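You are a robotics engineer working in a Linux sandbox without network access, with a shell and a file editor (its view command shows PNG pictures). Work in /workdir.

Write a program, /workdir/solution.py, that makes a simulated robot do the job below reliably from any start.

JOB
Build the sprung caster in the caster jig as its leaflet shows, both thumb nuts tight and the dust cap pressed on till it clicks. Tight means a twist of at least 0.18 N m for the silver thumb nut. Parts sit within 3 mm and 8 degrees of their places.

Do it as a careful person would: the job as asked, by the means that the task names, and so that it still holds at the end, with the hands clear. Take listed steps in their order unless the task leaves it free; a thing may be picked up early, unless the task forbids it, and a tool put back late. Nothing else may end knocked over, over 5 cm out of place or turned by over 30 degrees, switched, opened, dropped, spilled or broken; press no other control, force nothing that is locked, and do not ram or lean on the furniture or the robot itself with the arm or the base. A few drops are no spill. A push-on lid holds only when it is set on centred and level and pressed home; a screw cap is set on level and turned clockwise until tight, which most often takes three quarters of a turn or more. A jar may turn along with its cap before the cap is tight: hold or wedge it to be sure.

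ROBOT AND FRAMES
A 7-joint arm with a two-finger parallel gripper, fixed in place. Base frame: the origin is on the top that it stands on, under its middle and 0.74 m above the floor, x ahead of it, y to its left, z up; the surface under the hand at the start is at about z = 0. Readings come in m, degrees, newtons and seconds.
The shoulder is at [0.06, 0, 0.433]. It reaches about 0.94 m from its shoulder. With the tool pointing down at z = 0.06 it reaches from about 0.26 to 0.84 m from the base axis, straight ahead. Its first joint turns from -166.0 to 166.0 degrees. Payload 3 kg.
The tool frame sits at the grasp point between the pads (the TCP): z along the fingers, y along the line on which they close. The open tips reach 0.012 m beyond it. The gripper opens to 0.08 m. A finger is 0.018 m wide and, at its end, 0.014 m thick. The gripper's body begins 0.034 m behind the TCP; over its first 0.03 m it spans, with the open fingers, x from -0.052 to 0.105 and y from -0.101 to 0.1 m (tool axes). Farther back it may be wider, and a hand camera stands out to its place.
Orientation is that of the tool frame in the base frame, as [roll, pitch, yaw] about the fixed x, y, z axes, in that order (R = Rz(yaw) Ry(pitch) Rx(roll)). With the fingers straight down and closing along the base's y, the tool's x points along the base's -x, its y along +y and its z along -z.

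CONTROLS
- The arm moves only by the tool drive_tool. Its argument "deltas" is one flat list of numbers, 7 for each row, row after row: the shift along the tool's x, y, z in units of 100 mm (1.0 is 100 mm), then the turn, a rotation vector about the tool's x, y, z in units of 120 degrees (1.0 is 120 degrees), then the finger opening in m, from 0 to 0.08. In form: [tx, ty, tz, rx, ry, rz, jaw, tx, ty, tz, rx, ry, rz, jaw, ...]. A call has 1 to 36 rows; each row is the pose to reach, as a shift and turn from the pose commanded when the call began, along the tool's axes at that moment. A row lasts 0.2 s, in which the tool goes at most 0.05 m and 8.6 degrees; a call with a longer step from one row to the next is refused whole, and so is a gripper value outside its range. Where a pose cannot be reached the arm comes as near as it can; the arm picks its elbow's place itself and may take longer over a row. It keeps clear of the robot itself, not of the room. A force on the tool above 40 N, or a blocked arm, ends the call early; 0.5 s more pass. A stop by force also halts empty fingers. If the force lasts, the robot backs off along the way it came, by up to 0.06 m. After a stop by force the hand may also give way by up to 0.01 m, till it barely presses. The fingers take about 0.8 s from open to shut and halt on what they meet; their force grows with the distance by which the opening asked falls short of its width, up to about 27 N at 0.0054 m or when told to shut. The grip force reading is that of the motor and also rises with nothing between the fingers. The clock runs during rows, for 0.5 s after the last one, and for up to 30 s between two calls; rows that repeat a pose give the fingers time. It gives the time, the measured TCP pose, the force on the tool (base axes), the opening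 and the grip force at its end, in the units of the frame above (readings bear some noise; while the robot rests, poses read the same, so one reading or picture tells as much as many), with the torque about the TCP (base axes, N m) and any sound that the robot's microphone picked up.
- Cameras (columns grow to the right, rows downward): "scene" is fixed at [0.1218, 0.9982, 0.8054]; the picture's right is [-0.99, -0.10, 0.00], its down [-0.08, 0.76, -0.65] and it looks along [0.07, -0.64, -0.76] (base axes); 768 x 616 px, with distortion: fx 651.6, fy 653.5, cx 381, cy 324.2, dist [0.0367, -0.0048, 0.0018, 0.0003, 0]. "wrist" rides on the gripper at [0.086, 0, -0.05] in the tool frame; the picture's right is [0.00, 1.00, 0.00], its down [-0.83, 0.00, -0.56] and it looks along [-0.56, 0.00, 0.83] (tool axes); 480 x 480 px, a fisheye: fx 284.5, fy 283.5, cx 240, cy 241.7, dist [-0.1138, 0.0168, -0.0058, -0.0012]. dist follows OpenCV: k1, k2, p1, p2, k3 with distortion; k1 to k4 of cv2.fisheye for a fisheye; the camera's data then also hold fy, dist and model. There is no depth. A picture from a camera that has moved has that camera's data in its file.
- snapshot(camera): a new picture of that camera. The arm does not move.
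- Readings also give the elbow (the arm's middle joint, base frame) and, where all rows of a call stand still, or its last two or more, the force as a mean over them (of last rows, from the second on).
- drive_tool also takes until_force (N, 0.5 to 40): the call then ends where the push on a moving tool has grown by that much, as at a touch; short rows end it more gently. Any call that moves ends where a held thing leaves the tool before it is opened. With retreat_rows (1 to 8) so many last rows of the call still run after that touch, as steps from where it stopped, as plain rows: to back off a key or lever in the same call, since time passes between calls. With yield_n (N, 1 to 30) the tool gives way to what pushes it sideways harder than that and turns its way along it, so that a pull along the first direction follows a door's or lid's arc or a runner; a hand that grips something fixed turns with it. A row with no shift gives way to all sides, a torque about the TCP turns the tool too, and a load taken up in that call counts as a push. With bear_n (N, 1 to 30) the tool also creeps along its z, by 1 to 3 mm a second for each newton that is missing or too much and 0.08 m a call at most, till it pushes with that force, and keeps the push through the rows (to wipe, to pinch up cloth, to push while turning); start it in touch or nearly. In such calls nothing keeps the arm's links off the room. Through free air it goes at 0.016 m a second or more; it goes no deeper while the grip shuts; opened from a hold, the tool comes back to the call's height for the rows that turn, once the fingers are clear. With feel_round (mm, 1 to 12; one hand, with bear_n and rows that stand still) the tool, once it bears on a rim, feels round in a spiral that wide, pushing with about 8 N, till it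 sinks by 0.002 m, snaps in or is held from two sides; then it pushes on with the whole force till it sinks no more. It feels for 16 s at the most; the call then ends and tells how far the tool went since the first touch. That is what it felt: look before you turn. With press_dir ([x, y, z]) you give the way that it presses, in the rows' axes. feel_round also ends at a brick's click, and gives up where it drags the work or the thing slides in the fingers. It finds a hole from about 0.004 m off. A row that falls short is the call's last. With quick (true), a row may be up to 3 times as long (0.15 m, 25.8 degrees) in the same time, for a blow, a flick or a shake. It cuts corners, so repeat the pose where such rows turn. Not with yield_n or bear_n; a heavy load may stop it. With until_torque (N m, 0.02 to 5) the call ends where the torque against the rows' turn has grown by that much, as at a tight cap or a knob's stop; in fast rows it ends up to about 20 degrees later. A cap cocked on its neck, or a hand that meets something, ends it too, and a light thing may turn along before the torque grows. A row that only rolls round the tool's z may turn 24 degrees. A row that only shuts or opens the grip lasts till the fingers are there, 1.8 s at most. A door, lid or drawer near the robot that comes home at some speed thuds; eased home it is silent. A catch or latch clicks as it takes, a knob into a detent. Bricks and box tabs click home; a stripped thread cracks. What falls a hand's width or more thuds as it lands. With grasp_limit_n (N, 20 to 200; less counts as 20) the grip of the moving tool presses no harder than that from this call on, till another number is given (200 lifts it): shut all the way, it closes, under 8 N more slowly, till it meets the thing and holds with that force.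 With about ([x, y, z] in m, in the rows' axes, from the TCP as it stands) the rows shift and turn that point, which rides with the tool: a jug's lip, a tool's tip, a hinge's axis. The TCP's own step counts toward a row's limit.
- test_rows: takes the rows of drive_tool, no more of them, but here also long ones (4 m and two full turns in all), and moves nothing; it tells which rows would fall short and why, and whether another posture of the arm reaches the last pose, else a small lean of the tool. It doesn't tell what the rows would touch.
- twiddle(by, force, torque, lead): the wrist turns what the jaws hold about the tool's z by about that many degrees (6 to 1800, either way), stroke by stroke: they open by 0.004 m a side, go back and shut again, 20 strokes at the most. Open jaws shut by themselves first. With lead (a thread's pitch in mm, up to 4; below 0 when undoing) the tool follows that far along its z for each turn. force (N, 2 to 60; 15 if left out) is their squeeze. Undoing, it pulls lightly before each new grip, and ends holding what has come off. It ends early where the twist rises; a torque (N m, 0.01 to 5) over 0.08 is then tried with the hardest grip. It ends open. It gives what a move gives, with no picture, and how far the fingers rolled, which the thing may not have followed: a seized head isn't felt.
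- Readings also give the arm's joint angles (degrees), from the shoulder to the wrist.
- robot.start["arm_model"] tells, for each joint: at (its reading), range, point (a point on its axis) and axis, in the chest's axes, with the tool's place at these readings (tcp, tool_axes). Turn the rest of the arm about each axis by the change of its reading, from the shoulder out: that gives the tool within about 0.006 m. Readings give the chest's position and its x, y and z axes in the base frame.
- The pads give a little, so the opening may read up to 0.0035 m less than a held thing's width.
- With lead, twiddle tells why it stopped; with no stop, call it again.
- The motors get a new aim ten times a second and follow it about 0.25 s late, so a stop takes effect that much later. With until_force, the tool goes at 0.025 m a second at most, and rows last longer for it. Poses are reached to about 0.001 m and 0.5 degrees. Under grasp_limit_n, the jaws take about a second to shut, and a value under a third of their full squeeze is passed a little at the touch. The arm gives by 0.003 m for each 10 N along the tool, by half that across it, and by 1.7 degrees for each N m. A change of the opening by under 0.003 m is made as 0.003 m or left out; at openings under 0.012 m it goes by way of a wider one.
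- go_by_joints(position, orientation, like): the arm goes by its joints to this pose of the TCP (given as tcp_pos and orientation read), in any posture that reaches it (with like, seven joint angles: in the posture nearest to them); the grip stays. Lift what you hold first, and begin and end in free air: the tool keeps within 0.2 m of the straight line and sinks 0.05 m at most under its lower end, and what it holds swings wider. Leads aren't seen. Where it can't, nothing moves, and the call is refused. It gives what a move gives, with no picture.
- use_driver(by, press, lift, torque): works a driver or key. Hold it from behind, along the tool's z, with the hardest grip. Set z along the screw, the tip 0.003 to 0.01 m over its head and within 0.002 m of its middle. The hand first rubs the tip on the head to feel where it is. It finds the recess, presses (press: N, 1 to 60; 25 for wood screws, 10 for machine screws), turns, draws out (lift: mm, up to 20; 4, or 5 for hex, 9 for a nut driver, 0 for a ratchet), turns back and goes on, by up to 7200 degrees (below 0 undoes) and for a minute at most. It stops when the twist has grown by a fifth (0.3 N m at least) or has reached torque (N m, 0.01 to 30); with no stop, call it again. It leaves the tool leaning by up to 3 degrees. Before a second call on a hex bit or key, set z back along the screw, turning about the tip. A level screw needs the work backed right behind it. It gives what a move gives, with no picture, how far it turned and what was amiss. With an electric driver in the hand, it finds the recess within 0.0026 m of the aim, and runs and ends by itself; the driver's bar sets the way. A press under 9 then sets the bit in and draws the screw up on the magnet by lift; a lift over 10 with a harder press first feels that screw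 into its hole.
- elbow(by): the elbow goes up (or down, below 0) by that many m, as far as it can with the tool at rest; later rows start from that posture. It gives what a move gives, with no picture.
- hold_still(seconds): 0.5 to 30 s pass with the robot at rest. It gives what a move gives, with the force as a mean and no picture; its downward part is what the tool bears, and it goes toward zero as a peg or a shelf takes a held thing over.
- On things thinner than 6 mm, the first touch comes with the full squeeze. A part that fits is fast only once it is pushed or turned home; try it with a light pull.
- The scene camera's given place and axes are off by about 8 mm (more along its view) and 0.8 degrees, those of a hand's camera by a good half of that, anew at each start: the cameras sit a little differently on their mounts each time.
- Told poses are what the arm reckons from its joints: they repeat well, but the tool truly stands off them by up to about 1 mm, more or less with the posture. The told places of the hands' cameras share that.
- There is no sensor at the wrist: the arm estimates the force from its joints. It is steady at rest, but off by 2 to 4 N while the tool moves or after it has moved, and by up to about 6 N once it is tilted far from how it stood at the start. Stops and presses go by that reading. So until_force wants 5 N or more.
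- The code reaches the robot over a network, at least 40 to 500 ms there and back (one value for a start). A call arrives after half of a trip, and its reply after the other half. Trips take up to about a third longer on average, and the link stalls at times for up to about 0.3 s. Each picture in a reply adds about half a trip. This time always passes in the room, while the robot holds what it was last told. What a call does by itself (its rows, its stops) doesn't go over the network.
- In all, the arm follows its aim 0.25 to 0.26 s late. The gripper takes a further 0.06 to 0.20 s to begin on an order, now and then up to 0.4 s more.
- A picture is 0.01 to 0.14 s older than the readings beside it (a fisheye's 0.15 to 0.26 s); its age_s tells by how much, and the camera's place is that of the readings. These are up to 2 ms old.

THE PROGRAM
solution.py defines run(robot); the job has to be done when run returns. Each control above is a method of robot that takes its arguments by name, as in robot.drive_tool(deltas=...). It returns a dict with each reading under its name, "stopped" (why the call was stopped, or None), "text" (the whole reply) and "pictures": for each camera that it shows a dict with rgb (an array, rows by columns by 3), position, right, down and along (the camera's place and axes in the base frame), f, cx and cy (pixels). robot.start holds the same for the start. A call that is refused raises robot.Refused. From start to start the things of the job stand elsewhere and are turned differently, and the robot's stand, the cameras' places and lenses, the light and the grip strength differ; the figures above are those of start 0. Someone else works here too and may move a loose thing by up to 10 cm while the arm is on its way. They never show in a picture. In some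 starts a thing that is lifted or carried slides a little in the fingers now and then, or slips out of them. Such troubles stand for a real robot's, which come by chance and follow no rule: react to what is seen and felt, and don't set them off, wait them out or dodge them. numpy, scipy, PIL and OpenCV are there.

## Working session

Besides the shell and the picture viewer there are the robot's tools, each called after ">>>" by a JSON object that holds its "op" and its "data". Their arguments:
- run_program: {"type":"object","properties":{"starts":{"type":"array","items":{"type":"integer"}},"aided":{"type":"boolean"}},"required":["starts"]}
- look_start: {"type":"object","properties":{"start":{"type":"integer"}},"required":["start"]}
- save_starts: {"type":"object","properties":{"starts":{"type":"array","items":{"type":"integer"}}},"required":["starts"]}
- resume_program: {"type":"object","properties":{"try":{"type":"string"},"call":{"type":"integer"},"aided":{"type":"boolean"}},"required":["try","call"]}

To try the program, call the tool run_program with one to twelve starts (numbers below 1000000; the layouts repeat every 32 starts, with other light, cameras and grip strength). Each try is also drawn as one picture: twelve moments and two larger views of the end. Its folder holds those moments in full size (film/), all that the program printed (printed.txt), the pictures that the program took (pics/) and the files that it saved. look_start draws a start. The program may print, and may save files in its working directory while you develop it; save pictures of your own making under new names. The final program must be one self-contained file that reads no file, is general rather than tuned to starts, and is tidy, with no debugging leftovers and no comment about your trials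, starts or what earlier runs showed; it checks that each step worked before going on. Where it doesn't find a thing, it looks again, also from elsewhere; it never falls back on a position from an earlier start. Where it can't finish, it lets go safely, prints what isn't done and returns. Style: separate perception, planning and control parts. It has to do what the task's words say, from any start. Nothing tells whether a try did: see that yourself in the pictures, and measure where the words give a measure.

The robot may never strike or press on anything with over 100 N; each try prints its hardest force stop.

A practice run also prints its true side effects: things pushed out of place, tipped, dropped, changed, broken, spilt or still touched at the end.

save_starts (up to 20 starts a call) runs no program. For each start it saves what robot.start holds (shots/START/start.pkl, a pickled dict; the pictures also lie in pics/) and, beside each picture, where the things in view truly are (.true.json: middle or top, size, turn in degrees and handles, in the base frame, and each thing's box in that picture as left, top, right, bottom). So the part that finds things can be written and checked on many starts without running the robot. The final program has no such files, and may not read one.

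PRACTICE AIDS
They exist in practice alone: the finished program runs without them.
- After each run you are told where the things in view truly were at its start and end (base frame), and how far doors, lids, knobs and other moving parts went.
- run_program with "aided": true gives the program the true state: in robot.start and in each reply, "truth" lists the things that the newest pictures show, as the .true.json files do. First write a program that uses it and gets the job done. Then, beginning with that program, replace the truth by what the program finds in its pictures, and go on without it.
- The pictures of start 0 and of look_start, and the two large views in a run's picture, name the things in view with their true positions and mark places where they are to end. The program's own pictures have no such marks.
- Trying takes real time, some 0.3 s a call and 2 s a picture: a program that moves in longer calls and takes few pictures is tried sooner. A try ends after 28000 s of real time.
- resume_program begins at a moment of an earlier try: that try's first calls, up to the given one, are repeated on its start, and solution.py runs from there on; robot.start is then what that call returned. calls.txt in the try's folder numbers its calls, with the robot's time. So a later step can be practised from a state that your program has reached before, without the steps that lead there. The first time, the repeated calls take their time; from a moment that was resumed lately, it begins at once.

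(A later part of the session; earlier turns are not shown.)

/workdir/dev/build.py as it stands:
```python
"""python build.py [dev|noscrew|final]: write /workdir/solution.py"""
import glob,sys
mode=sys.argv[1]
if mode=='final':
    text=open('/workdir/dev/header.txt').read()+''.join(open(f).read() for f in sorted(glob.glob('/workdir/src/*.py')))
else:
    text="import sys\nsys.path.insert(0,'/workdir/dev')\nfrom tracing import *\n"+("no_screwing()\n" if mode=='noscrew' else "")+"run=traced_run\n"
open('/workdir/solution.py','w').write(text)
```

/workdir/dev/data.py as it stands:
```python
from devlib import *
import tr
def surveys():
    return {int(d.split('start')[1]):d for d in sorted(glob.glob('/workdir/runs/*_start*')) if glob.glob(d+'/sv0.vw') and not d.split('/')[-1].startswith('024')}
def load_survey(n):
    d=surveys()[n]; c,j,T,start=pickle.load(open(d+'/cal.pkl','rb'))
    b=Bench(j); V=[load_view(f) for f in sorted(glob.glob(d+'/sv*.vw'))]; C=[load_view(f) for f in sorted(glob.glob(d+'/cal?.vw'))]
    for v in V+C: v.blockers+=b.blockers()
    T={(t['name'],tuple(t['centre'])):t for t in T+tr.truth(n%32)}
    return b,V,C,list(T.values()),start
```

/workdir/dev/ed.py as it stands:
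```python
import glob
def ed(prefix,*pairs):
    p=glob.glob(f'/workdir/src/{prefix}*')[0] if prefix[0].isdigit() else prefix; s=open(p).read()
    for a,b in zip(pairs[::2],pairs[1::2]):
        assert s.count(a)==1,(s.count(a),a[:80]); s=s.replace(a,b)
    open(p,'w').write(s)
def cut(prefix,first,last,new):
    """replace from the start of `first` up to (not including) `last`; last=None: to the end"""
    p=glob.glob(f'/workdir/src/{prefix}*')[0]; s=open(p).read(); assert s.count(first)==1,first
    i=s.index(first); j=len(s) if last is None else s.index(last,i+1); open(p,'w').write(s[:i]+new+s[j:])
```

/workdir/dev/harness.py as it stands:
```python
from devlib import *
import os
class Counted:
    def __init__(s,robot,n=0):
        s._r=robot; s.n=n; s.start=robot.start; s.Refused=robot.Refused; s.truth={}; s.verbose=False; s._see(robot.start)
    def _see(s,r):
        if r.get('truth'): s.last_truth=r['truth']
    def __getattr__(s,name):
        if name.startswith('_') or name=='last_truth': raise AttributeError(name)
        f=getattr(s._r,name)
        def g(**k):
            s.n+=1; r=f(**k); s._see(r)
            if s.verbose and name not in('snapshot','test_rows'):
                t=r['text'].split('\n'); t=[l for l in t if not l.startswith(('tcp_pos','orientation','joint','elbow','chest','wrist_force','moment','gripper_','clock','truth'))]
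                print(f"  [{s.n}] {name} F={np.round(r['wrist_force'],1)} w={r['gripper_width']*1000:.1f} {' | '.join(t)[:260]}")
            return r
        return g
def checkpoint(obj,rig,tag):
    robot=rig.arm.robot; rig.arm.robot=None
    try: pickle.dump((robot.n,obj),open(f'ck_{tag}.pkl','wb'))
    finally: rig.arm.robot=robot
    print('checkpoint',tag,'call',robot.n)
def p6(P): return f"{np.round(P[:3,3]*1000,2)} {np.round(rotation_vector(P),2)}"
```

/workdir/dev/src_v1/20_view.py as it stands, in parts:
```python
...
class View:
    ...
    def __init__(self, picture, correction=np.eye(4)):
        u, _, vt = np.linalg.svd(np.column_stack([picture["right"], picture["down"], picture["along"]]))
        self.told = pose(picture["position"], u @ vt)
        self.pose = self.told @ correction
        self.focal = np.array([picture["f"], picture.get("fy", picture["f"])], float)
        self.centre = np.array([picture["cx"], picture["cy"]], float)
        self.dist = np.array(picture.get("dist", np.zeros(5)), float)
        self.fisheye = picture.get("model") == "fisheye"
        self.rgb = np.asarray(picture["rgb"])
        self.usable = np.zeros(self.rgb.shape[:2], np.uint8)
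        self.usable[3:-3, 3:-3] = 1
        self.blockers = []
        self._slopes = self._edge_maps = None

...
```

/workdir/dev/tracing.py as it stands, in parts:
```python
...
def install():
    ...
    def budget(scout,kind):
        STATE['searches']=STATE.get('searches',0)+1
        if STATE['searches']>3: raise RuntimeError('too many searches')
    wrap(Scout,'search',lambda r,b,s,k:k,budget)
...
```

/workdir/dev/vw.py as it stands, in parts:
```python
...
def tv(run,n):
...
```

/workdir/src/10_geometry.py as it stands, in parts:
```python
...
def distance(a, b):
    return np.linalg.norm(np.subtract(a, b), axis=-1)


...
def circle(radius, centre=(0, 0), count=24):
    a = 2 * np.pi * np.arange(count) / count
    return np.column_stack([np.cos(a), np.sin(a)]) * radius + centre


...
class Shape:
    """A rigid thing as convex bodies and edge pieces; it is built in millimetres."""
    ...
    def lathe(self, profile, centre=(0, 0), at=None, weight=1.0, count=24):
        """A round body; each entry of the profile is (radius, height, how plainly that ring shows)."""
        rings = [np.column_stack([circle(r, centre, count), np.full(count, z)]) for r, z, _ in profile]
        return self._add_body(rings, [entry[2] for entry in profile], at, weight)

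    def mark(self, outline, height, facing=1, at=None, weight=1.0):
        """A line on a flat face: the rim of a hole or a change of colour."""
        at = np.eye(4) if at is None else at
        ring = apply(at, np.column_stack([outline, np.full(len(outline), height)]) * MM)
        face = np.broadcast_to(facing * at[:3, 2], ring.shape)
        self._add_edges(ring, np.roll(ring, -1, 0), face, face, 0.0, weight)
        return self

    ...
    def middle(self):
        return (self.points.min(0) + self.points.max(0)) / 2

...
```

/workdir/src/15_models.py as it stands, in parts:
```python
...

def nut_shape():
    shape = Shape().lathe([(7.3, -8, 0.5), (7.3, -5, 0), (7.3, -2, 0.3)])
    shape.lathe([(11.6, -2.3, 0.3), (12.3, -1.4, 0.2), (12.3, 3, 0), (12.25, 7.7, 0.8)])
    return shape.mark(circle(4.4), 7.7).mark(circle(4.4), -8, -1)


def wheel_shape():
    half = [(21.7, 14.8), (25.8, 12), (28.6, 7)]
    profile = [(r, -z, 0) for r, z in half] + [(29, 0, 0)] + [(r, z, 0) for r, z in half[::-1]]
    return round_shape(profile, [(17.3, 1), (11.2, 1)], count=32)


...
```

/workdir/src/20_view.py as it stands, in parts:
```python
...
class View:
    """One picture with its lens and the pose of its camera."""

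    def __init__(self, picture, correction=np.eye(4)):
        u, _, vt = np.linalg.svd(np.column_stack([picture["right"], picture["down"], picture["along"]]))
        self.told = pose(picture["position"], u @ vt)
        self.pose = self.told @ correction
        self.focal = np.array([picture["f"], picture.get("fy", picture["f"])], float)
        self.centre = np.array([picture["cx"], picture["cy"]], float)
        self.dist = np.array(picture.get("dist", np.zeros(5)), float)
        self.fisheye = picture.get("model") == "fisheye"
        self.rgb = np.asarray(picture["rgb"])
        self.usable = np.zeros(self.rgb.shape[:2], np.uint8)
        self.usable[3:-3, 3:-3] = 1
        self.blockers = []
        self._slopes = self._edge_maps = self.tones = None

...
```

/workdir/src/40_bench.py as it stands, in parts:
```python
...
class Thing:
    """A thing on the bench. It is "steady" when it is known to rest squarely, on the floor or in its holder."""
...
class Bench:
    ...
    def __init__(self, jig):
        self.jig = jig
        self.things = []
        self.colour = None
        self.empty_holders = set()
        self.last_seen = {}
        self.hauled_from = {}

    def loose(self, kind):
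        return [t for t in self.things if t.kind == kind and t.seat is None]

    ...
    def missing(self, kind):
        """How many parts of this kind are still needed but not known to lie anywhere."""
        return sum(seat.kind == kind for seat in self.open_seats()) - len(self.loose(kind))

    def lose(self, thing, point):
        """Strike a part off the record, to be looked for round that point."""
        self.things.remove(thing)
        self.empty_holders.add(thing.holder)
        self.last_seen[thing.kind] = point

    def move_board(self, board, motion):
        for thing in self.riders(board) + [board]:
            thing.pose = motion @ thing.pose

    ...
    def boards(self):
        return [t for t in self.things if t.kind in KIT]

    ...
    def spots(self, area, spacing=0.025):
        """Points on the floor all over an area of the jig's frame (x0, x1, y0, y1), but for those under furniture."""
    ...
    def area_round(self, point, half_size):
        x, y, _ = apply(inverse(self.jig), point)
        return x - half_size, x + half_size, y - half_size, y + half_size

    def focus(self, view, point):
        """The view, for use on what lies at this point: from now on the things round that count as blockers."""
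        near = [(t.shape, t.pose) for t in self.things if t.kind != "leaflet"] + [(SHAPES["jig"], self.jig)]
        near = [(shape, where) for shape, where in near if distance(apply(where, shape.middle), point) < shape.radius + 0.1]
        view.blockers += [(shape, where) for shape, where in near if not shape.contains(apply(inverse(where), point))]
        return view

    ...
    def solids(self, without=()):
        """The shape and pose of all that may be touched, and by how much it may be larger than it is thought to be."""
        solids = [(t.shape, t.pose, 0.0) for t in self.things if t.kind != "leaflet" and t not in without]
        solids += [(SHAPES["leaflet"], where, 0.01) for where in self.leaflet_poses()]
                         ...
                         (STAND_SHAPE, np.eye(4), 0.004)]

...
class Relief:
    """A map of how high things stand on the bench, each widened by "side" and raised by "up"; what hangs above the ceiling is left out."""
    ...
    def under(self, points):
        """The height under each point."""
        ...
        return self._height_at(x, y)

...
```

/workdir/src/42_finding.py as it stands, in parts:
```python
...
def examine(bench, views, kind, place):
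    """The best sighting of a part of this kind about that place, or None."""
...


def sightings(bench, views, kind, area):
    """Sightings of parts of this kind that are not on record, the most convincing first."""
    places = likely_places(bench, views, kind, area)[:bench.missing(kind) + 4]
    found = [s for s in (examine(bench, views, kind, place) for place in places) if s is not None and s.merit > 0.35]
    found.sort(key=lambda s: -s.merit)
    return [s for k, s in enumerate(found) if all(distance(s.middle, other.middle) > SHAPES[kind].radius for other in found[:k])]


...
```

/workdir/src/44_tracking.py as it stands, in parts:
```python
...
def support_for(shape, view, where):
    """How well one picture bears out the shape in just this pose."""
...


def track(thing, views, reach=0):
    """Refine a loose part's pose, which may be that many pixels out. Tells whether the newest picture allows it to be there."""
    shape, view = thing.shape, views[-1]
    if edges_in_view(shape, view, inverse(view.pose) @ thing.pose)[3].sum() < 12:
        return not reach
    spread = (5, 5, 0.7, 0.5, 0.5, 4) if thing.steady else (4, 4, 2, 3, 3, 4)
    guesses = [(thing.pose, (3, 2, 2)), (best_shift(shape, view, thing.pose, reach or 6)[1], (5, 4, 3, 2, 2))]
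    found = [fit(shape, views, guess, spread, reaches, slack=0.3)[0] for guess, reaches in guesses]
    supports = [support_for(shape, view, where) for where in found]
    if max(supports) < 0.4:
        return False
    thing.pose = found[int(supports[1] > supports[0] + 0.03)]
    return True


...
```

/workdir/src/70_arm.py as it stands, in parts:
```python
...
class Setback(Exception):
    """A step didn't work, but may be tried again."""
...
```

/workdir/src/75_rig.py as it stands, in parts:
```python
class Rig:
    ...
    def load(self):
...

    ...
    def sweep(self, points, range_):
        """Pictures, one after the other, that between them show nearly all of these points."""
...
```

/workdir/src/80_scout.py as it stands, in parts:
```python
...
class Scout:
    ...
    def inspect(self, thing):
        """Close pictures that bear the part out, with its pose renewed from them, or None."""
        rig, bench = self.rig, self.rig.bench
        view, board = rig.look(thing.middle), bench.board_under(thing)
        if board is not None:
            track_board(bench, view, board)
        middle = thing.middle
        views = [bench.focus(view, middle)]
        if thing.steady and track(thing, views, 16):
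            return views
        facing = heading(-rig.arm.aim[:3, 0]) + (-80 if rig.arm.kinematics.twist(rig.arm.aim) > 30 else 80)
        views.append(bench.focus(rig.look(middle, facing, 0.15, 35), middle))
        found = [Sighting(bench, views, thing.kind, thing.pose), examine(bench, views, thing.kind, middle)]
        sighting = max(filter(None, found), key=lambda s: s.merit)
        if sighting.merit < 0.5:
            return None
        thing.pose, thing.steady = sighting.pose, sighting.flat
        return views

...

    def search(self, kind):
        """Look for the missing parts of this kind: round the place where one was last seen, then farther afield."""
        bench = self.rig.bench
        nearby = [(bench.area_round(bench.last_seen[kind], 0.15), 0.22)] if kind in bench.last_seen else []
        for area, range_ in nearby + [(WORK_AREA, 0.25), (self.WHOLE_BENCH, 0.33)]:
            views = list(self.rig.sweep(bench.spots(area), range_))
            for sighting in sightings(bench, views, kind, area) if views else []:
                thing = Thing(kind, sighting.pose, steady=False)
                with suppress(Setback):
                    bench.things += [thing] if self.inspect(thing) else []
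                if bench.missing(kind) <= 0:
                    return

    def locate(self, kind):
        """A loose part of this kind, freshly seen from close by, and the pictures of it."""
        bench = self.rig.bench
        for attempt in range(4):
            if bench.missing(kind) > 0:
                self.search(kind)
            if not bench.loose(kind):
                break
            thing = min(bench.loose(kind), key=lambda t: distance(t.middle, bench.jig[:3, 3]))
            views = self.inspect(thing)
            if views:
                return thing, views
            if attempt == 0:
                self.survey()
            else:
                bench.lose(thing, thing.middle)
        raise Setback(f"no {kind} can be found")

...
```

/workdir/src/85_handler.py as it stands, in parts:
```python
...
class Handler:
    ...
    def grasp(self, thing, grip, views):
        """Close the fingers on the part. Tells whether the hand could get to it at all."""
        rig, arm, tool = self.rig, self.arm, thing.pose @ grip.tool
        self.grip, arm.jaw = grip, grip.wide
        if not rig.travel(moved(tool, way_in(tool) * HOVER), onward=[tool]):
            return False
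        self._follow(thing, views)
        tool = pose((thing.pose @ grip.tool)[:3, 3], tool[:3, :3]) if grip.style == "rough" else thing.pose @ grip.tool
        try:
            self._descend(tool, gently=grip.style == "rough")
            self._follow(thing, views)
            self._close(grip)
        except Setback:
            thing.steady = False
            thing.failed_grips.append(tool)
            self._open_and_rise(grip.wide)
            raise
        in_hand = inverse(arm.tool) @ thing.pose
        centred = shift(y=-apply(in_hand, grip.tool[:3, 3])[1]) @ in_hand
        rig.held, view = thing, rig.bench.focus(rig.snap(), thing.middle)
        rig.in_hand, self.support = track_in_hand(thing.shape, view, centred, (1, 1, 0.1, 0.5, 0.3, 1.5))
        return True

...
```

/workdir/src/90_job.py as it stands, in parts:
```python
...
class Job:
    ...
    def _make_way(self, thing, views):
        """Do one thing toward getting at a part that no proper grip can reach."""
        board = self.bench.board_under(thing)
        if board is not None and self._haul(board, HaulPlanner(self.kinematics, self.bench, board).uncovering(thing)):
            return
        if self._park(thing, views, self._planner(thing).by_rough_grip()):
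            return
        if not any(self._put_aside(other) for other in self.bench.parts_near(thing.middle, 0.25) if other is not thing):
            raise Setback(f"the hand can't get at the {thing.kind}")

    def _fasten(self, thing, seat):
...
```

```bash
cd /workdir/dev; cat > e1.py <<'E'
from ed import *
cut('15','def nut_shape():','def wheel_shape','''def nut_shape():
    shape = Shape().lathe([(7.8, -7.9, 0.5), (7.8, -5, 0), (7.8, -2.6, 0.5)], weight=0.6)
    shape.lathe([(12.25, -2.7, 1.1), (12.3, 2.5, 0), (12.25, 7.7, 1.1)])
    return shape.mark(circle(4.3), 7.7).mark(circle(4.1), -7.9, -1)


''')
ed('44','    if max(supports) < 0.4:','    if max(supports) < (0.4 if reach else 0.3):')
ed('80','if sighting.merit < 0.5:','if sighting.merit < 0.45:')
ed('42','''    found = [s for s in (examine(bench, views, kind, place) for place in places) if s is not None and s.merit > 0.35]
''','''    found = [s for s in (examine(bench, views, kind, place) for place in places) if s is not None and s.merit > 0.35]
    taken = Relief(bench.jig, bench.solids(bench.boards()), 0.004)
    found = [s for s in found if taken.under(s.middle) < s.middle[2] - 0.002]
''')
ed('40','''        self.hauled_from = {}
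''','''        self.hauled_from = {}
        self.doubted = []
''','''    def move_board(self''','''    def is_doubted(self, thing):
        return any(distance(thing.middle, point) < 0.015 for point in self.doubted)

    def doubt(self, thing):
        """Have another part looked for, in case this troublesome one is something else."""
        if thing.holder is None and not self.is_doubted(thing):
            self.doubted.append(thing.middle)
            self.lose(thing, thing.middle)

    def move_board(self''')
cut('80','    def search(self, kind):','    def locate','''    def search(self, kind):
        """Look for the missing parts of this kind: round the place where one was last seen, then farther afield."""
        bench, doubtful = self.rig.bench, []
        nearby = [(bench.area_round(bench.last_seen[kind], 0.15), 0.22)] if kind in bench.last_seen else []
        for area, range_ in nearby + [(WORK_AREA, 0.25), (self.WHOLE_BENCH, 0.33)]:
            views = list(self.rig.sweep(bench.spots(area), range_))
            for sighting in sightings(bench, views, kind, area) if views else []:
                thing = Thing(kind, sighting.pose, steady=False)
                with suppress(Setback):
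                    if bench.is_doubted(thing):
                        doubtful.append(thing)
                    elif self.inspect(thing):
                        bench.things.append(thing)
                if bench.missing(kind) <= 0:
                    return
        bench.things += doubtful[:1]

''')
ed('90','''            raise Setback(f"the hand can't get at the {thing.kind}")
''','''            self.bench.doubt(thing)
            raise Setback(f"the hand can't get at the {thing.kind}")
''')
ed('85','''            thing.failed_grips.append(tool)
''','''            thing.failed_grips.append(tool)
''')
ed('80','''        for attempt in range(4):
            if bench.missing(kind) > 0:''','''        for thing in bench.loose(kind):
            if len(thing.failed_grips) > 2:
                bench.doubt(thing)
        for attempt in range(4):
            if bench.missing(kind) > 0:''')
E
python e1.py; cat > a.py <<'E'
from vw import *
run='040_start200'
for n in (439,448,457,484):
    v=tv(run,n); b=v.bench; t=min(b.loose('nut'),key=lambda t:distance(t.middle,[.703,.256,0])); b.focus(v,t.middle); print(track(t,[v]),round(support_for(t.shape,v,t.pose),2))
v=tv('040_start196',483); t=v.bench.loose('nut')[0]; print(track(t,[v]),support_for(t.shape,v,t.pose))
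sets=pickle.load(open('nutsets.pkl','rb'))
for k in (12,33,10,13,31):
    run,ns,p,t=sets[k]; b=tv(run,ns[0]).bench; b.things=[x for x in b.things if x.kind!='nut' or x.seat]
    print(k,p,Relief(b.jig,b.solids(b.boards()),.004).under(p))
E
python a.py; timeout 500 python t_survey.py 2>&1 | cut -c1-210 | grep -v leaflet
```

```text
True 0.39
True 0.38
True 0.39
True 0.36
False 0.0
12 [ 0.2814 -0.2501  0.0244] 0.042096272
33 [ 0.4131 -0.2868  0.0123] 0.043545317
10 [ 0.2103 -0.1394  0.0106] 0.0
13 [ 0.4148 -0.0405  0.0123] 0.0
31 [ 0.2534 -0.2611  0.0106] 0.0
Traceback (most recent call last):
  File "/workdir/dev/t_survey.py", line 11, in <module>
    pale = [tones(bench, view)[0] & coloured(bench, view, "grey") for view in views]
            ~~~~~^^^^^^^^^^^^^
  File "/workdir/src/42_finding.py", line 21, in tones
    if view.tones is None:
       ^^^^^^^^^^
AttributeError: 'View' object has no attribute 'tones'
```

```bash
cd /workdir/dev; python - <<'E'
from ed import *
ed('20','self._slopes = self._edge_maps = self.tones = None','self._slopes = self._edge_maps = None','''    """One picture with its lens and the pose of its camera."""
''','''    """One picture with its lens and the pose of its camera."""

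    tones = None
''')
ed('/workdir/dev/tracing.py',"STATE['searches']>3","STATE['searches']>6")
E
timeout 500 python t_survey.py 2>&1 | cut -c1-210 | grep -v leaflet; python build.py dev
```

```text
    nut 4 | 0.00 0.69F [-0.1  0.6 -0.2] t0/180 | 0.00 0.72F [-0.4 -0.3 -0.2] t0/0 | 0.00 0.01- FALSE [238.  70.] | 0.00 0.42F FALSE [185. 198.] 4s
    nut 7 | 0.00 0.73F [-0.2 -0.8 -0.2] t0/0 | 0.00 0.65F [ 1.   0.2 -0.2] t0/0 | 0.00 0.30- FALSE [216.  60.] | 0.00 0.00F FALSE [316. -80.] 4s
    nut 7 | 0.00 0.69F [ 0.1  0.8 -0.2] t0/0 | 0.00 0.64F [-1.1  0.3 -0.2] t0/0 | 0.00 0.37F FALSE [240. 168.] | 0.00 0.01- FALSE [312.  41.] 5s
    studded leg 1 | 0.00 0.76- [ 3.9 -0.6  0.4] t7/7 3s
    nut 13 | 0.00 0.68F [ 2.2 -0.9 -0.2] t0/0 | 0.00 0.84- [3.9 1.2 1.1] t28/0 | 0.00 0.52- FALSE [265. 176.] | 0.00 0.58- FALSE [254. 279.] 3s
    nut 10 | 0.00 0.69F [ 1.1 -0.5 -0.2] t0/0 | 0.00 0.81F [ 0.4 -0.8 -0.2] t0/0 | 0.00 0.00- FALSE [232. -84.] | 0.00 0.05- FALSE [218.   8.] 3s
    nut 15 | 0.00 0.82F [ 0.2  0.4 -0.2] t0/0 | 0.00 0.72F [-0.4  0.7 -0.2] t0/0 | 0.00 0.39F FALSE [  88. -109.] | 0.00 0.55F FALSE [200. 272.] 2s
    nut 5 | 0.00 0.74F [-1.4  0.1 -0.2] t0/0 | 0.00 0.75- [0.6 0.4 4.3] t18/0 | 0.00 0.05F FALSE [-305. -115.] | 0.00 0.01- FALSE [-281. -121.] 3s
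    nut 4 | 0.00 0.77F [ 0.5  0.5 -0.2] t0/0 | 0.00 0.79F [ 0.4  0.7 -0.2] t0/0 | 0.00 0.00- FALSE [278. -65.] | 0.00 0.00F FALSE [215. -45.] 4s
    nut 11 | 0.00 0.72F [ 0.4  0.1 -0.2] t0/0 | 0.00 0.73- [ 0.3 -1.3 -2.4] t56/53 | 0.00 0.33- FALSE [261. 265.] | 0.00 0.00F FALSE [261. -33.] 3s
    nut 4 | 0.00 0.75F [-1.3 -1.  -0.2] t0/0 | 0.00 0.67F [-1.2  0.1 -0.2] t0/0 | 0.00 0.00- FALSE [327. -87.] | 0.00 0.36- FALSE [242.  15.] 3s
    nut 8 | 0.00 0.76F [-1.8  0.9 -0.2] t0/0 | 0.00 0.62F [-0.5  0.5 -2.2] t0/17 | 0.00 0.33- FALSE [154.  48.] | 0.00 0.33F FALSE [208.  66.] 3s
    nut 7 | 0.00 0.72F [-0.6  1.5 -0.2] t0/0 | 0.00 0.71F [-0.7  1.9 -0.2] t0/0 | 0.00 0.38- FALSE [181. 126.] | 0.00 0.04F FALSE [-312.   -8.] 3s
    nut 3 | 0.00 0.77F [ 0.9 -0.1 -0.2] t0/0 | 0.00 0.61F [-0.2 -0.7 -1.1] t50/54 | 0.00 0.42F FALSE [ 107. -138.] 2s
```

>>> {"op": "run_program", "data": {"starts": [201,213,214,218,220,197]}}

```text
start 201: the program ran to its end; ended at 878 s after 497 calls; force stops 1, the hardest at 64 N; side effects: none; picture: runs/041_start201/film.png
truly, at the start (base frame, m): studded fork leg middle [0.498, -0.279, 0.032], turned -138.0 degrees; plain fork leg middle [0.18, -0.248, 0.021], turned -177.0 degrees; gold axle spacer middle [0.721, -0.173, 0.022], turned -175.0 degrees; blue-sealed bearing middle [0.727, -0.242, 0.022], turned -175.0 degrees; gold axle spacer middle [0.666, -0.177, 0.022], turned -175.0 degrees; blue-sealed bearing middle [0.672, -0.247, 0.022], turned -175.0 degrees; black crush tube middle [0.572, -0.105, 0.023], turned -175.0 degrees; yellow urethane wheel middle [0.384, -0.045, 0.015], turned -5.0 degrees; green bumper middle [0.829, -0.155, 0.02], turned -23.0 degrees; fork crown middle [0.187,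 -0.317, 0.03], turned 23.0 degrees; stem barrel middle [0.242, -0.389, 0.026], turned 166.0 degrees; silver thumb nut middle [0.401, -0.332, 0.008], turned 153.0 degrees; silver thumb nut middle [0.025, -0.309, 0.008], turned -123.0 degrees; black dust cap middle [0.183, -0.392, 0.026], turned 30.0 degrees; caster leaflet middle [0.405, -0.565, 0.133], turned 178.0 degrees; narrow caster kitting board middle [0.184, -0.317, 0.012], turned -177.0 degrees
truly, at the end (base frame, m): studded fork leg middle [0.131, -0.507, 0.027], turned 133.0 degrees; plain fork leg middle [0.18, -0.248, 0.021], turned -177.0 degrees; blue-sealed bearing middle [0.727, -0.242, 0.022], turned -175.0 degrees; blue-sealed bearing middle [0.672, -0.247, 0.022], turned -175.0 degrees; black crush tube middle [0.572, -0.105, 0.023], turned -175.0 degrees; yellow urethane wheel middle [0.384, -0.045, 0.015], turned -5.0 degrees; green bumper middle [0.829, -0.155, 0.02], turned -23.0 degrees; fork crown middle [0.187, -0.317, 0.03], turned 19.0 degrees; stem barrel middle [0.242, -0.389, 0.026], turned -87.0 degrees; silver thumb nut middle [0.025, -0.309, 0.008], turned -123.0 degrees; black dust cap middle [0.183, -0.392, 0.026], turned -6.0 degrees; orange toggle link middle [0.975, -0.105, 0.022], turned -180.0 degrees; grey brake cover middle [0.975, -0.175, 0.021], turned -180.0 degrees; red ball grip middle [0.943, -0.28, 0.037], turned -180.0 degrees; second brake kitting board middle [1.005, -0.195, 0.012], turned -180.0 degrees; wide caster kitting board middle [0.641, -0.179, 0.012], turned -175.0 degrees
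studded leg: the studded leg has slipped out of the fingers
lower spacer: the spacer has slipped out of the fingers
lower spacer: the arm stopped on its way: stopped in row 32: the held thing left the tool; the commanded pose is now the measured one
lower spacer: the lower spacer doesn't show in its seat
lower spacer: no spacer can be found
lower spacer: no spacer can be found
", line 20, in g
    b=before(*a,**k) if before else None
      ~~~~~~^^^^^^^^
  File "/workdir/dev/tracing.py", line 87, in budget
    if STATE['searches']>6: raise RuntimeError('too many searches')
                            ^^^^^^^^^^^^^^^^^^^^^^^^^^^^^^^^^^^^^^^
RuntimeError: too many searches

real 953s cpu 102s

start 213: the program ran to its end; ended at 1223 s after 772 calls; force stops 0; side effects: none; picture: runs/041_start213/film.png
truly, at the start (base frame, m): studded fork leg middle [0.532, 0.33, 0.05], turned 29.0 degrees; plain fork leg middle [0.151, -0.149, 0.021], turned -159.0 degrees; gold axle spacer middle [0.577, 0.278, 0.022], turned -160.0 degrees; blue-sealed bearing middle [0.601, 0.212, 0.022], turned -160.0 degrees; gold axle spacer middle [0.525, 0.259, 0.022], turned -160.0 degrees; blue-sealed bearing middle [0.549, 0.193, 0.022], turned -160.0 degrees; black crush tube middle [0.416, 0.304, 0.023], turned -160.0 degrees; yellow urethane wheel middle [0.459, -0.11, 0.015], turned 55.0 degrees; green bumper middle [0.343, -0.077, 0.02], turned 166.0 degrees; fork crown middle [0.179, -0.212, 0.03], turned 39.0 degrees; stem barrel middle [0.254, -0.263, 0.026], turned -179.0 degrees; silver thumb nut middle [0.544, 0.004, 0.008], turned -30.0 degrees; silver thumb nut middle [0.1, -0.248, 0.018], turned -164.0 degrees; black dust cap middle [0.199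, -0.285, 0.026], turned 26.0 degrees; caster leaflet middle [0.584, -0.302, 0.133], turned -136.0 degrees; narrow caster kitting board middle [0.176, -0.213, 0.012], turned -159.0 degrees
truly, at the end (base frame, m): studded fork leg middle [0.402, 0.008, 0.064], turned -116.0 degrees; plain fork leg middle [0.151, -0.149, 0.021], turned -159.0 degrees; gold axle spacer middle [0.408, 0.04, 0.072], turned 180.0 degrees; blue-sealed bearing middle [0.41, 0.04, 0.065], turned -174.0 degrees; yellow urethane wheel middle [0.411, 0.039, 0.057], turned 65.0 degrees; green bumper middle [0.337, 0.209, 0.02], turned 88.0 degrees; fork crown middle [0.368, -0.041, 0.058], turned -30.0 degrees; stem barrel middle [0.254, -0.263, 0.026], turned 113.0 degrees; silver thumb nut middle [0.544, 0.004, 0.008], turned -30.0 degrees; silver thumb nut middle [0.1, -0.248, 0.018], turned -164.0 degrees; black dust cap middle [0.199, -0.285, 0.026], turned 40.0 degrees; wide caster kitting board middle [0.502, 0.25, 0.012], turned -160.0 degrees
bumper: the bumper jams
bumper: the bumper doesn't show in its seat
bumper: the bumper doesn't show in its seat
bumper: the bumper doesn't show in its seat
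bumper: the hand was held up: stopped in row 3: the force on the tool changed by as much as was asked; the commanded pose now lies on the row's line, as far along as the tool got
bumper: the hand was held up: stopped in row 4: the force on the tool changed by as much as was asked; the commanded pose now lies on the row's line, as far along as the tool got
bumper: the bumper doesn't show in its seat
bumper: the bumper doesn't show in its seat
Not finished: the bumper could not be fitted. Not fitted: bumper, plain leg, axle nut, pivot nut, barrel, dust cap.
real 2060s cpu 134s

start 214: the program ran to its end; ended at 1328 s after 537 calls; force stops 0; side effects: none; picture: runs/041_start214/film.png
truly, at the start (base frame, m): studded fork leg middle [0.408, 0.269, 0.042], turned 28.0 degrees; plain fork leg middle [0.799, 0.146, 0.021], turned -23.0 degrees; gold axle spacer middle [0.255, 0.245, 0.022], turned 0.0 degrees; blue-sealed bearing middle [0.255, 0.315, 0.022], turned 0.0 degrees; gold axle spacer middle [0.31, 0.245, 0.022], turned 0.0 degrees; blue-sealed bearing middle [0.31, 0.315, 0.022], turned 0.0 degrees; black crush tube middle [0.397, 0.165, 0.023], turned 0.0 degrees; yellow urethane wheel middle [0.169, 0.271, 0.015], turned 140.0 degrees; green bumper middle [0.516, 0.352, 0.02], turned 11.0 degrees; fork crown middle [0.824, 0.211, 0.03], turned 179.0 degrees; stem barrel middle [0.806, 0.3, 0.026], turned -37.0 degrees; silver thumb nut middle [0.353, 0.104, 0.008], turned 110.0 degrees; silver thumb nut middle [0.632, 0.368, 0.008], turned -141.0 degrees; black dust cap middle [0.86, 0.277, 0.026], turned 163.0 degrees
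truly, at the end (base frame, m): studded fork leg middle [0.555, 0.23, 0.06], turned -1.0 degrees; plain fork leg middle [0.556, 0.231, 0.077], turned -1.0 degrees; yellow urethane wheel middle [0.523, 0.225, 0.054], turned 80.0 degrees; green bumper middle [0.591, 0.215, 0.054], turned 23.0 degrees; fork crown middle [0.622, 0.242, 0.054], turned 4.0 degrees; stem barrel middle [0.646, 0.243, 0.054], turned 89.0 degrees; silver thumb nut middle [0.586, 0.242, 0.088], turned 42.0 degrees; silver thumb nut middle [0.523, 0.225, 0.089], turned 162.0 degrees; black dust cap middle [0.674, 0.243, 0.054], turned 70.0 degrees; narrow caster kitting board middle [0.825, 0.215, 0.012], turned -23.0 degrees; caster leaflet middle [0.569, 0.532, 0.133], turned -9.0 degrees
bumper: the bumper is not where it was
The caster is built.
real 3007s cpu 104s

start 218: the program ran to its end; ended at 1355 s after 590 calls; force stops 0; side effects: none; picture: runs/041_start218/film.png
truly, at the start (base frame, m): studded fork leg middle [0.287, 0.121, 0.032], turned -140.0 degrees; plain fork leg middle [0.688, -0.445, 0.021], turned -63.0 degrees; gold axle spacer middle [0.311, 0.019, 0.022], turned -44.0 degrees; blue-sealed bearing middle [0.359, 0.07, 0.022], turned -44.0 degrees; gold axle spacer middle [0.35, -0.019, 0.022], turned -44.0 degrees; blue-sealed bearing middle [0.399, 0.031, 0.022], turned -44.0 degrees; black crush tube middle [0.357, -0.137, 0.023], turned -44.0 degrees; yellow urethane wheel middle [0.636, -0.286, 0.015], turned -65.0 degrees; green bumper middle [0.481, 0.043, 0.011], turned -45.0 degrees; fork crown middle [0.748, -0.411, 0.03], turned 139.0 degrees; stem barrel middle [0.791, -0.331, 0.026], turned -77.0 degrees; silver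 thumb nut middle [0.198, -0.054, 0.008], turned 59.0 degrees; silver thumb nut middle [0.581, -0.348, 0.008], turned -23.0 degrees; black dust cap middle [0.818, -0.384, 0.026], turned 123.0 degrees; wide caster kitting board middle [0.368, -0.036, 0.012], turned -44.0 degrees
truly, at the end (base frame, m): studded fork leg middle [0.556, -0.159, 0.06], turned -46.0 degrees; plain fork leg middle [0.556, -0.159, 0.077], turned -46.0 degrees; yellow urethane wheel middle [0.53, -0.14, 0.054], turned -55.0 degrees; green bumper middle [0.57, -0.195, 0.054], turned 47.0 degrees; fork crown middle [0.612, -0.198, 0.054], turned -41.0 degrees; stem barrel middle [0.629, -0.215, 0.054], turned 43.0 degrees; silver thumb nut middle [0.585, -0.172, 0.088], turned 56.0 degrees; silver thumb nut middle [0.529, -0.14, 0.089], turned 8.0 degrees; black dust cap middle [0.648, -0.234, 0.054], turned -132.0 degrees; narrow caster kitting board middle [0.748, -0.412, 0.012], turned -63.0 degrees
The caster is built.
real 3036s cpu 110s

start 220: the program ran to its end; ended at 1161 s after 456 calls; force stops 0; side effects: none; picture: runs/041_start220/film.png
truly, at the start (base frame, m): studded fork leg middle [0.335, 0.44, 0.037], turned 4.0 degrees; plain fork leg middle [0.771, 0.145, 0.021], turned -12.0 degrees; gold axle spacer middle [0.207, 0.292, 0.022], turned 4.0 degrees; blue-sealed bearing middle [0.202, 0.362, 0.022], turned 4.0 degrees; gold axle spacer middle [0.262, 0.296, 0.022], turned 4.0 degrees; blue-sealed bearing middle [0.257, 0.366, 0.022], turned 4.0 degrees; black crush tube middle [0.355, 0.223, 0.023], turned 4.0 degrees; yellow urethane wheel middle [0.531, 0.178, 0.015], turned 178.0 degrees; green bumper middle [0.316, 0.095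, 0.02], turned 31.0 degrees; fork crown middle [0.782, 0.213, 0.03], turned -171.0 degrees; stem barrel middle [0.748, 0.297, 0.026], turned -27.0 degrees; silver thumb nut middle [0.13, 0.323, 0.008], turned 40.0 degrees; silver thumb nut middle [0.646, 0.4, 0.008], turned 30.0 degrees; black dust cap middle [0.806, 0.284, 0.026], turned 174.0 degrees
truly, at the end (base frame, m): studded fork leg middle [0.506, 0.28, 0.06], turned -1.0 degrees; plain fork leg middle [0.506, 0.281, 0.077], turned -1.0 degrees; yellow urethane wheel middle [0.473, 0.275, 0.054], turned 175.0 degrees; green bumper middle [0.541, 0.264, 0.054], turned 76.0 degrees; fork crown middle [0.572, 0.292, 0.054], turned 4.0 degrees; stem barrel middle [0.597, 0.293, 0.054], turned -80.0 degrees; silver thumb nut middle [0.536, 0.292, 0.088], turned -56.0 degrees; silver thumb nut middle [0.473, 0.275, 0.089], turned 14.0 degrees; black dust cap middle [0.624, 0.293, 0.054], turned -79.0 degrees; narrow caster kitting board middle [0.785, 0.212, 0.012], turned -12.0 degrees; wide caster kitting board middle [0.286, 0.297, 0.012], turned 5.0 degrees; caster leaflet middle [0.521, 0.63, 0.133], turned -2.0 degrees
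The caster is built.
real 2673s cpu 76s

start 197: the program ran to its end; ended at 1049 s after 681 calls; force stops 0; side effects: none; picture: runs/041_start197/film.png
truly, at the start (base frame, m): studded fork leg middle [0.303, 0.151, 0.032], turned 17.0 degrees; plain fork leg middle [0.709, -0.472, 0.021], turned -32.0 degrees; gold axle spacer middle [0.328, 0.087, 0.022], turned -58.0 degrees; blue-sealed bearing middle [0.387, 0.124, 0.022], turned -58.0 degrees; gold axle spacer middle [0.357, 0.04, 0.022], turned -58.0 degrees; blue-sealed bearing middle [0.416, 0.078, 0.022], turned -58.0 degrees; black crush tube middle [0.336, -0.076, 0.023], turned -58.0 degrees; yellow urethane wheel middle [0.715, -0.058, 0.015], turned -27.0 degrees; green bumper middle [0.474, -0.116, 0.02], turned -169.0 degrees; fork crown middle [0.744, -0.412, 0.03], turned 169.0 degrees; stem barrel middle [0.741, -0.322, 0.026], turned -47.0 degrees; silver thumb nut middle [0.595, -0.095, 0.008], turned 144.0 degrees; silver thumb nut middle [0.663, -0.221, 0.008], turned -44.0 degrees; black dust cap middle [0.791, -0.353, 0.026], turned 154.0 degrees; wide caster kitting board middle [0.371, 0.019, 0.012], turned -58.0 degrees; red ball grip middle [0.274, 0.264, 0.037], turned -45.0 degrees
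truly, at the end (base frame, m): studded fork leg middle [0.557, -0.16, 0.06], turned -43.0 degrees; plain fork leg middle [0.788, -0.512, 0.013], turned -6.0 degrees; gold axle spacer middle [0.53, -0.143, 0.07], turned -89.0 degrees; blue-sealed bearing middle [0.53, -0.142, 0.062], turned -84.0 degrees; yellow urethane wheel middle [0.529, -0.143, 0.054], turned -42.0 degrees; green bumper middle [0.573, -0.196, 0.054], turned -107.0 degrees; fork crown middle [0.613, -0.198, 0.054], turned -46.0 degrees; silver thumb nut middle [0.595, -0.095, 0.008], turned 144.0 degrees; black dust cap middle [0.791, -0.353, 0.026], turned 153.0 degrees; narrow caster kitting board middle [0.746, -0.414, 0.012], turned -32.0 degrees
plain leg: the fingers closed to 0.0 mm instead of 48.5
plain leg: the hand can't get at the plain leg
plain leg: the hand can't get at the plain leg
plain leg: the hand can't get at the plain leg
plain leg: the hand can't get at the plain leg
plain leg: the hand can't get at the plain leg
plain leg: the hand can't get at the plain leg
plain leg: the hand can't get at the plain leg
plain leg: the hand can't get at the plain leg
plain leg: the hand can't get at the plain leg
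plain leg: the hand can't get at the plain leg
plain leg: the hand can't get at the plain leg
Not finished: the plain leg could not be fitted. Not fitted: plain leg, axle nut, pivot nut, barrel, dust cap.
real 1338s cpu 180s
```

```bash
cd /workdir; ls; wc -l src/*; ls tries 2>/dev/null | tail -20
```

```text
dev
pics
runs
shots
solution.py
src
start0
   231 src/10_geometry.py
   199 src/15_models.py
   208 src/20_view.py
    37 src/25_hand_view.py
    71 src/30_plan_view.py
   216 src/40_bench.py
   228 src/42_finding.py
    77 src/44_tracking.py
    38 src/45_seats.py
    81 src/50_kinematics.py
    53 src/55_clearance.py
   153 src/60_routes.py
   278 src/65_grips.py
   127 src/67_hauls.py
    88 src/70_arm.py
    98 src/75_rig.py
   136 src/80_scout.py
   252 src/85_handler.py
   160 src/90_job.py
  2731 total
```

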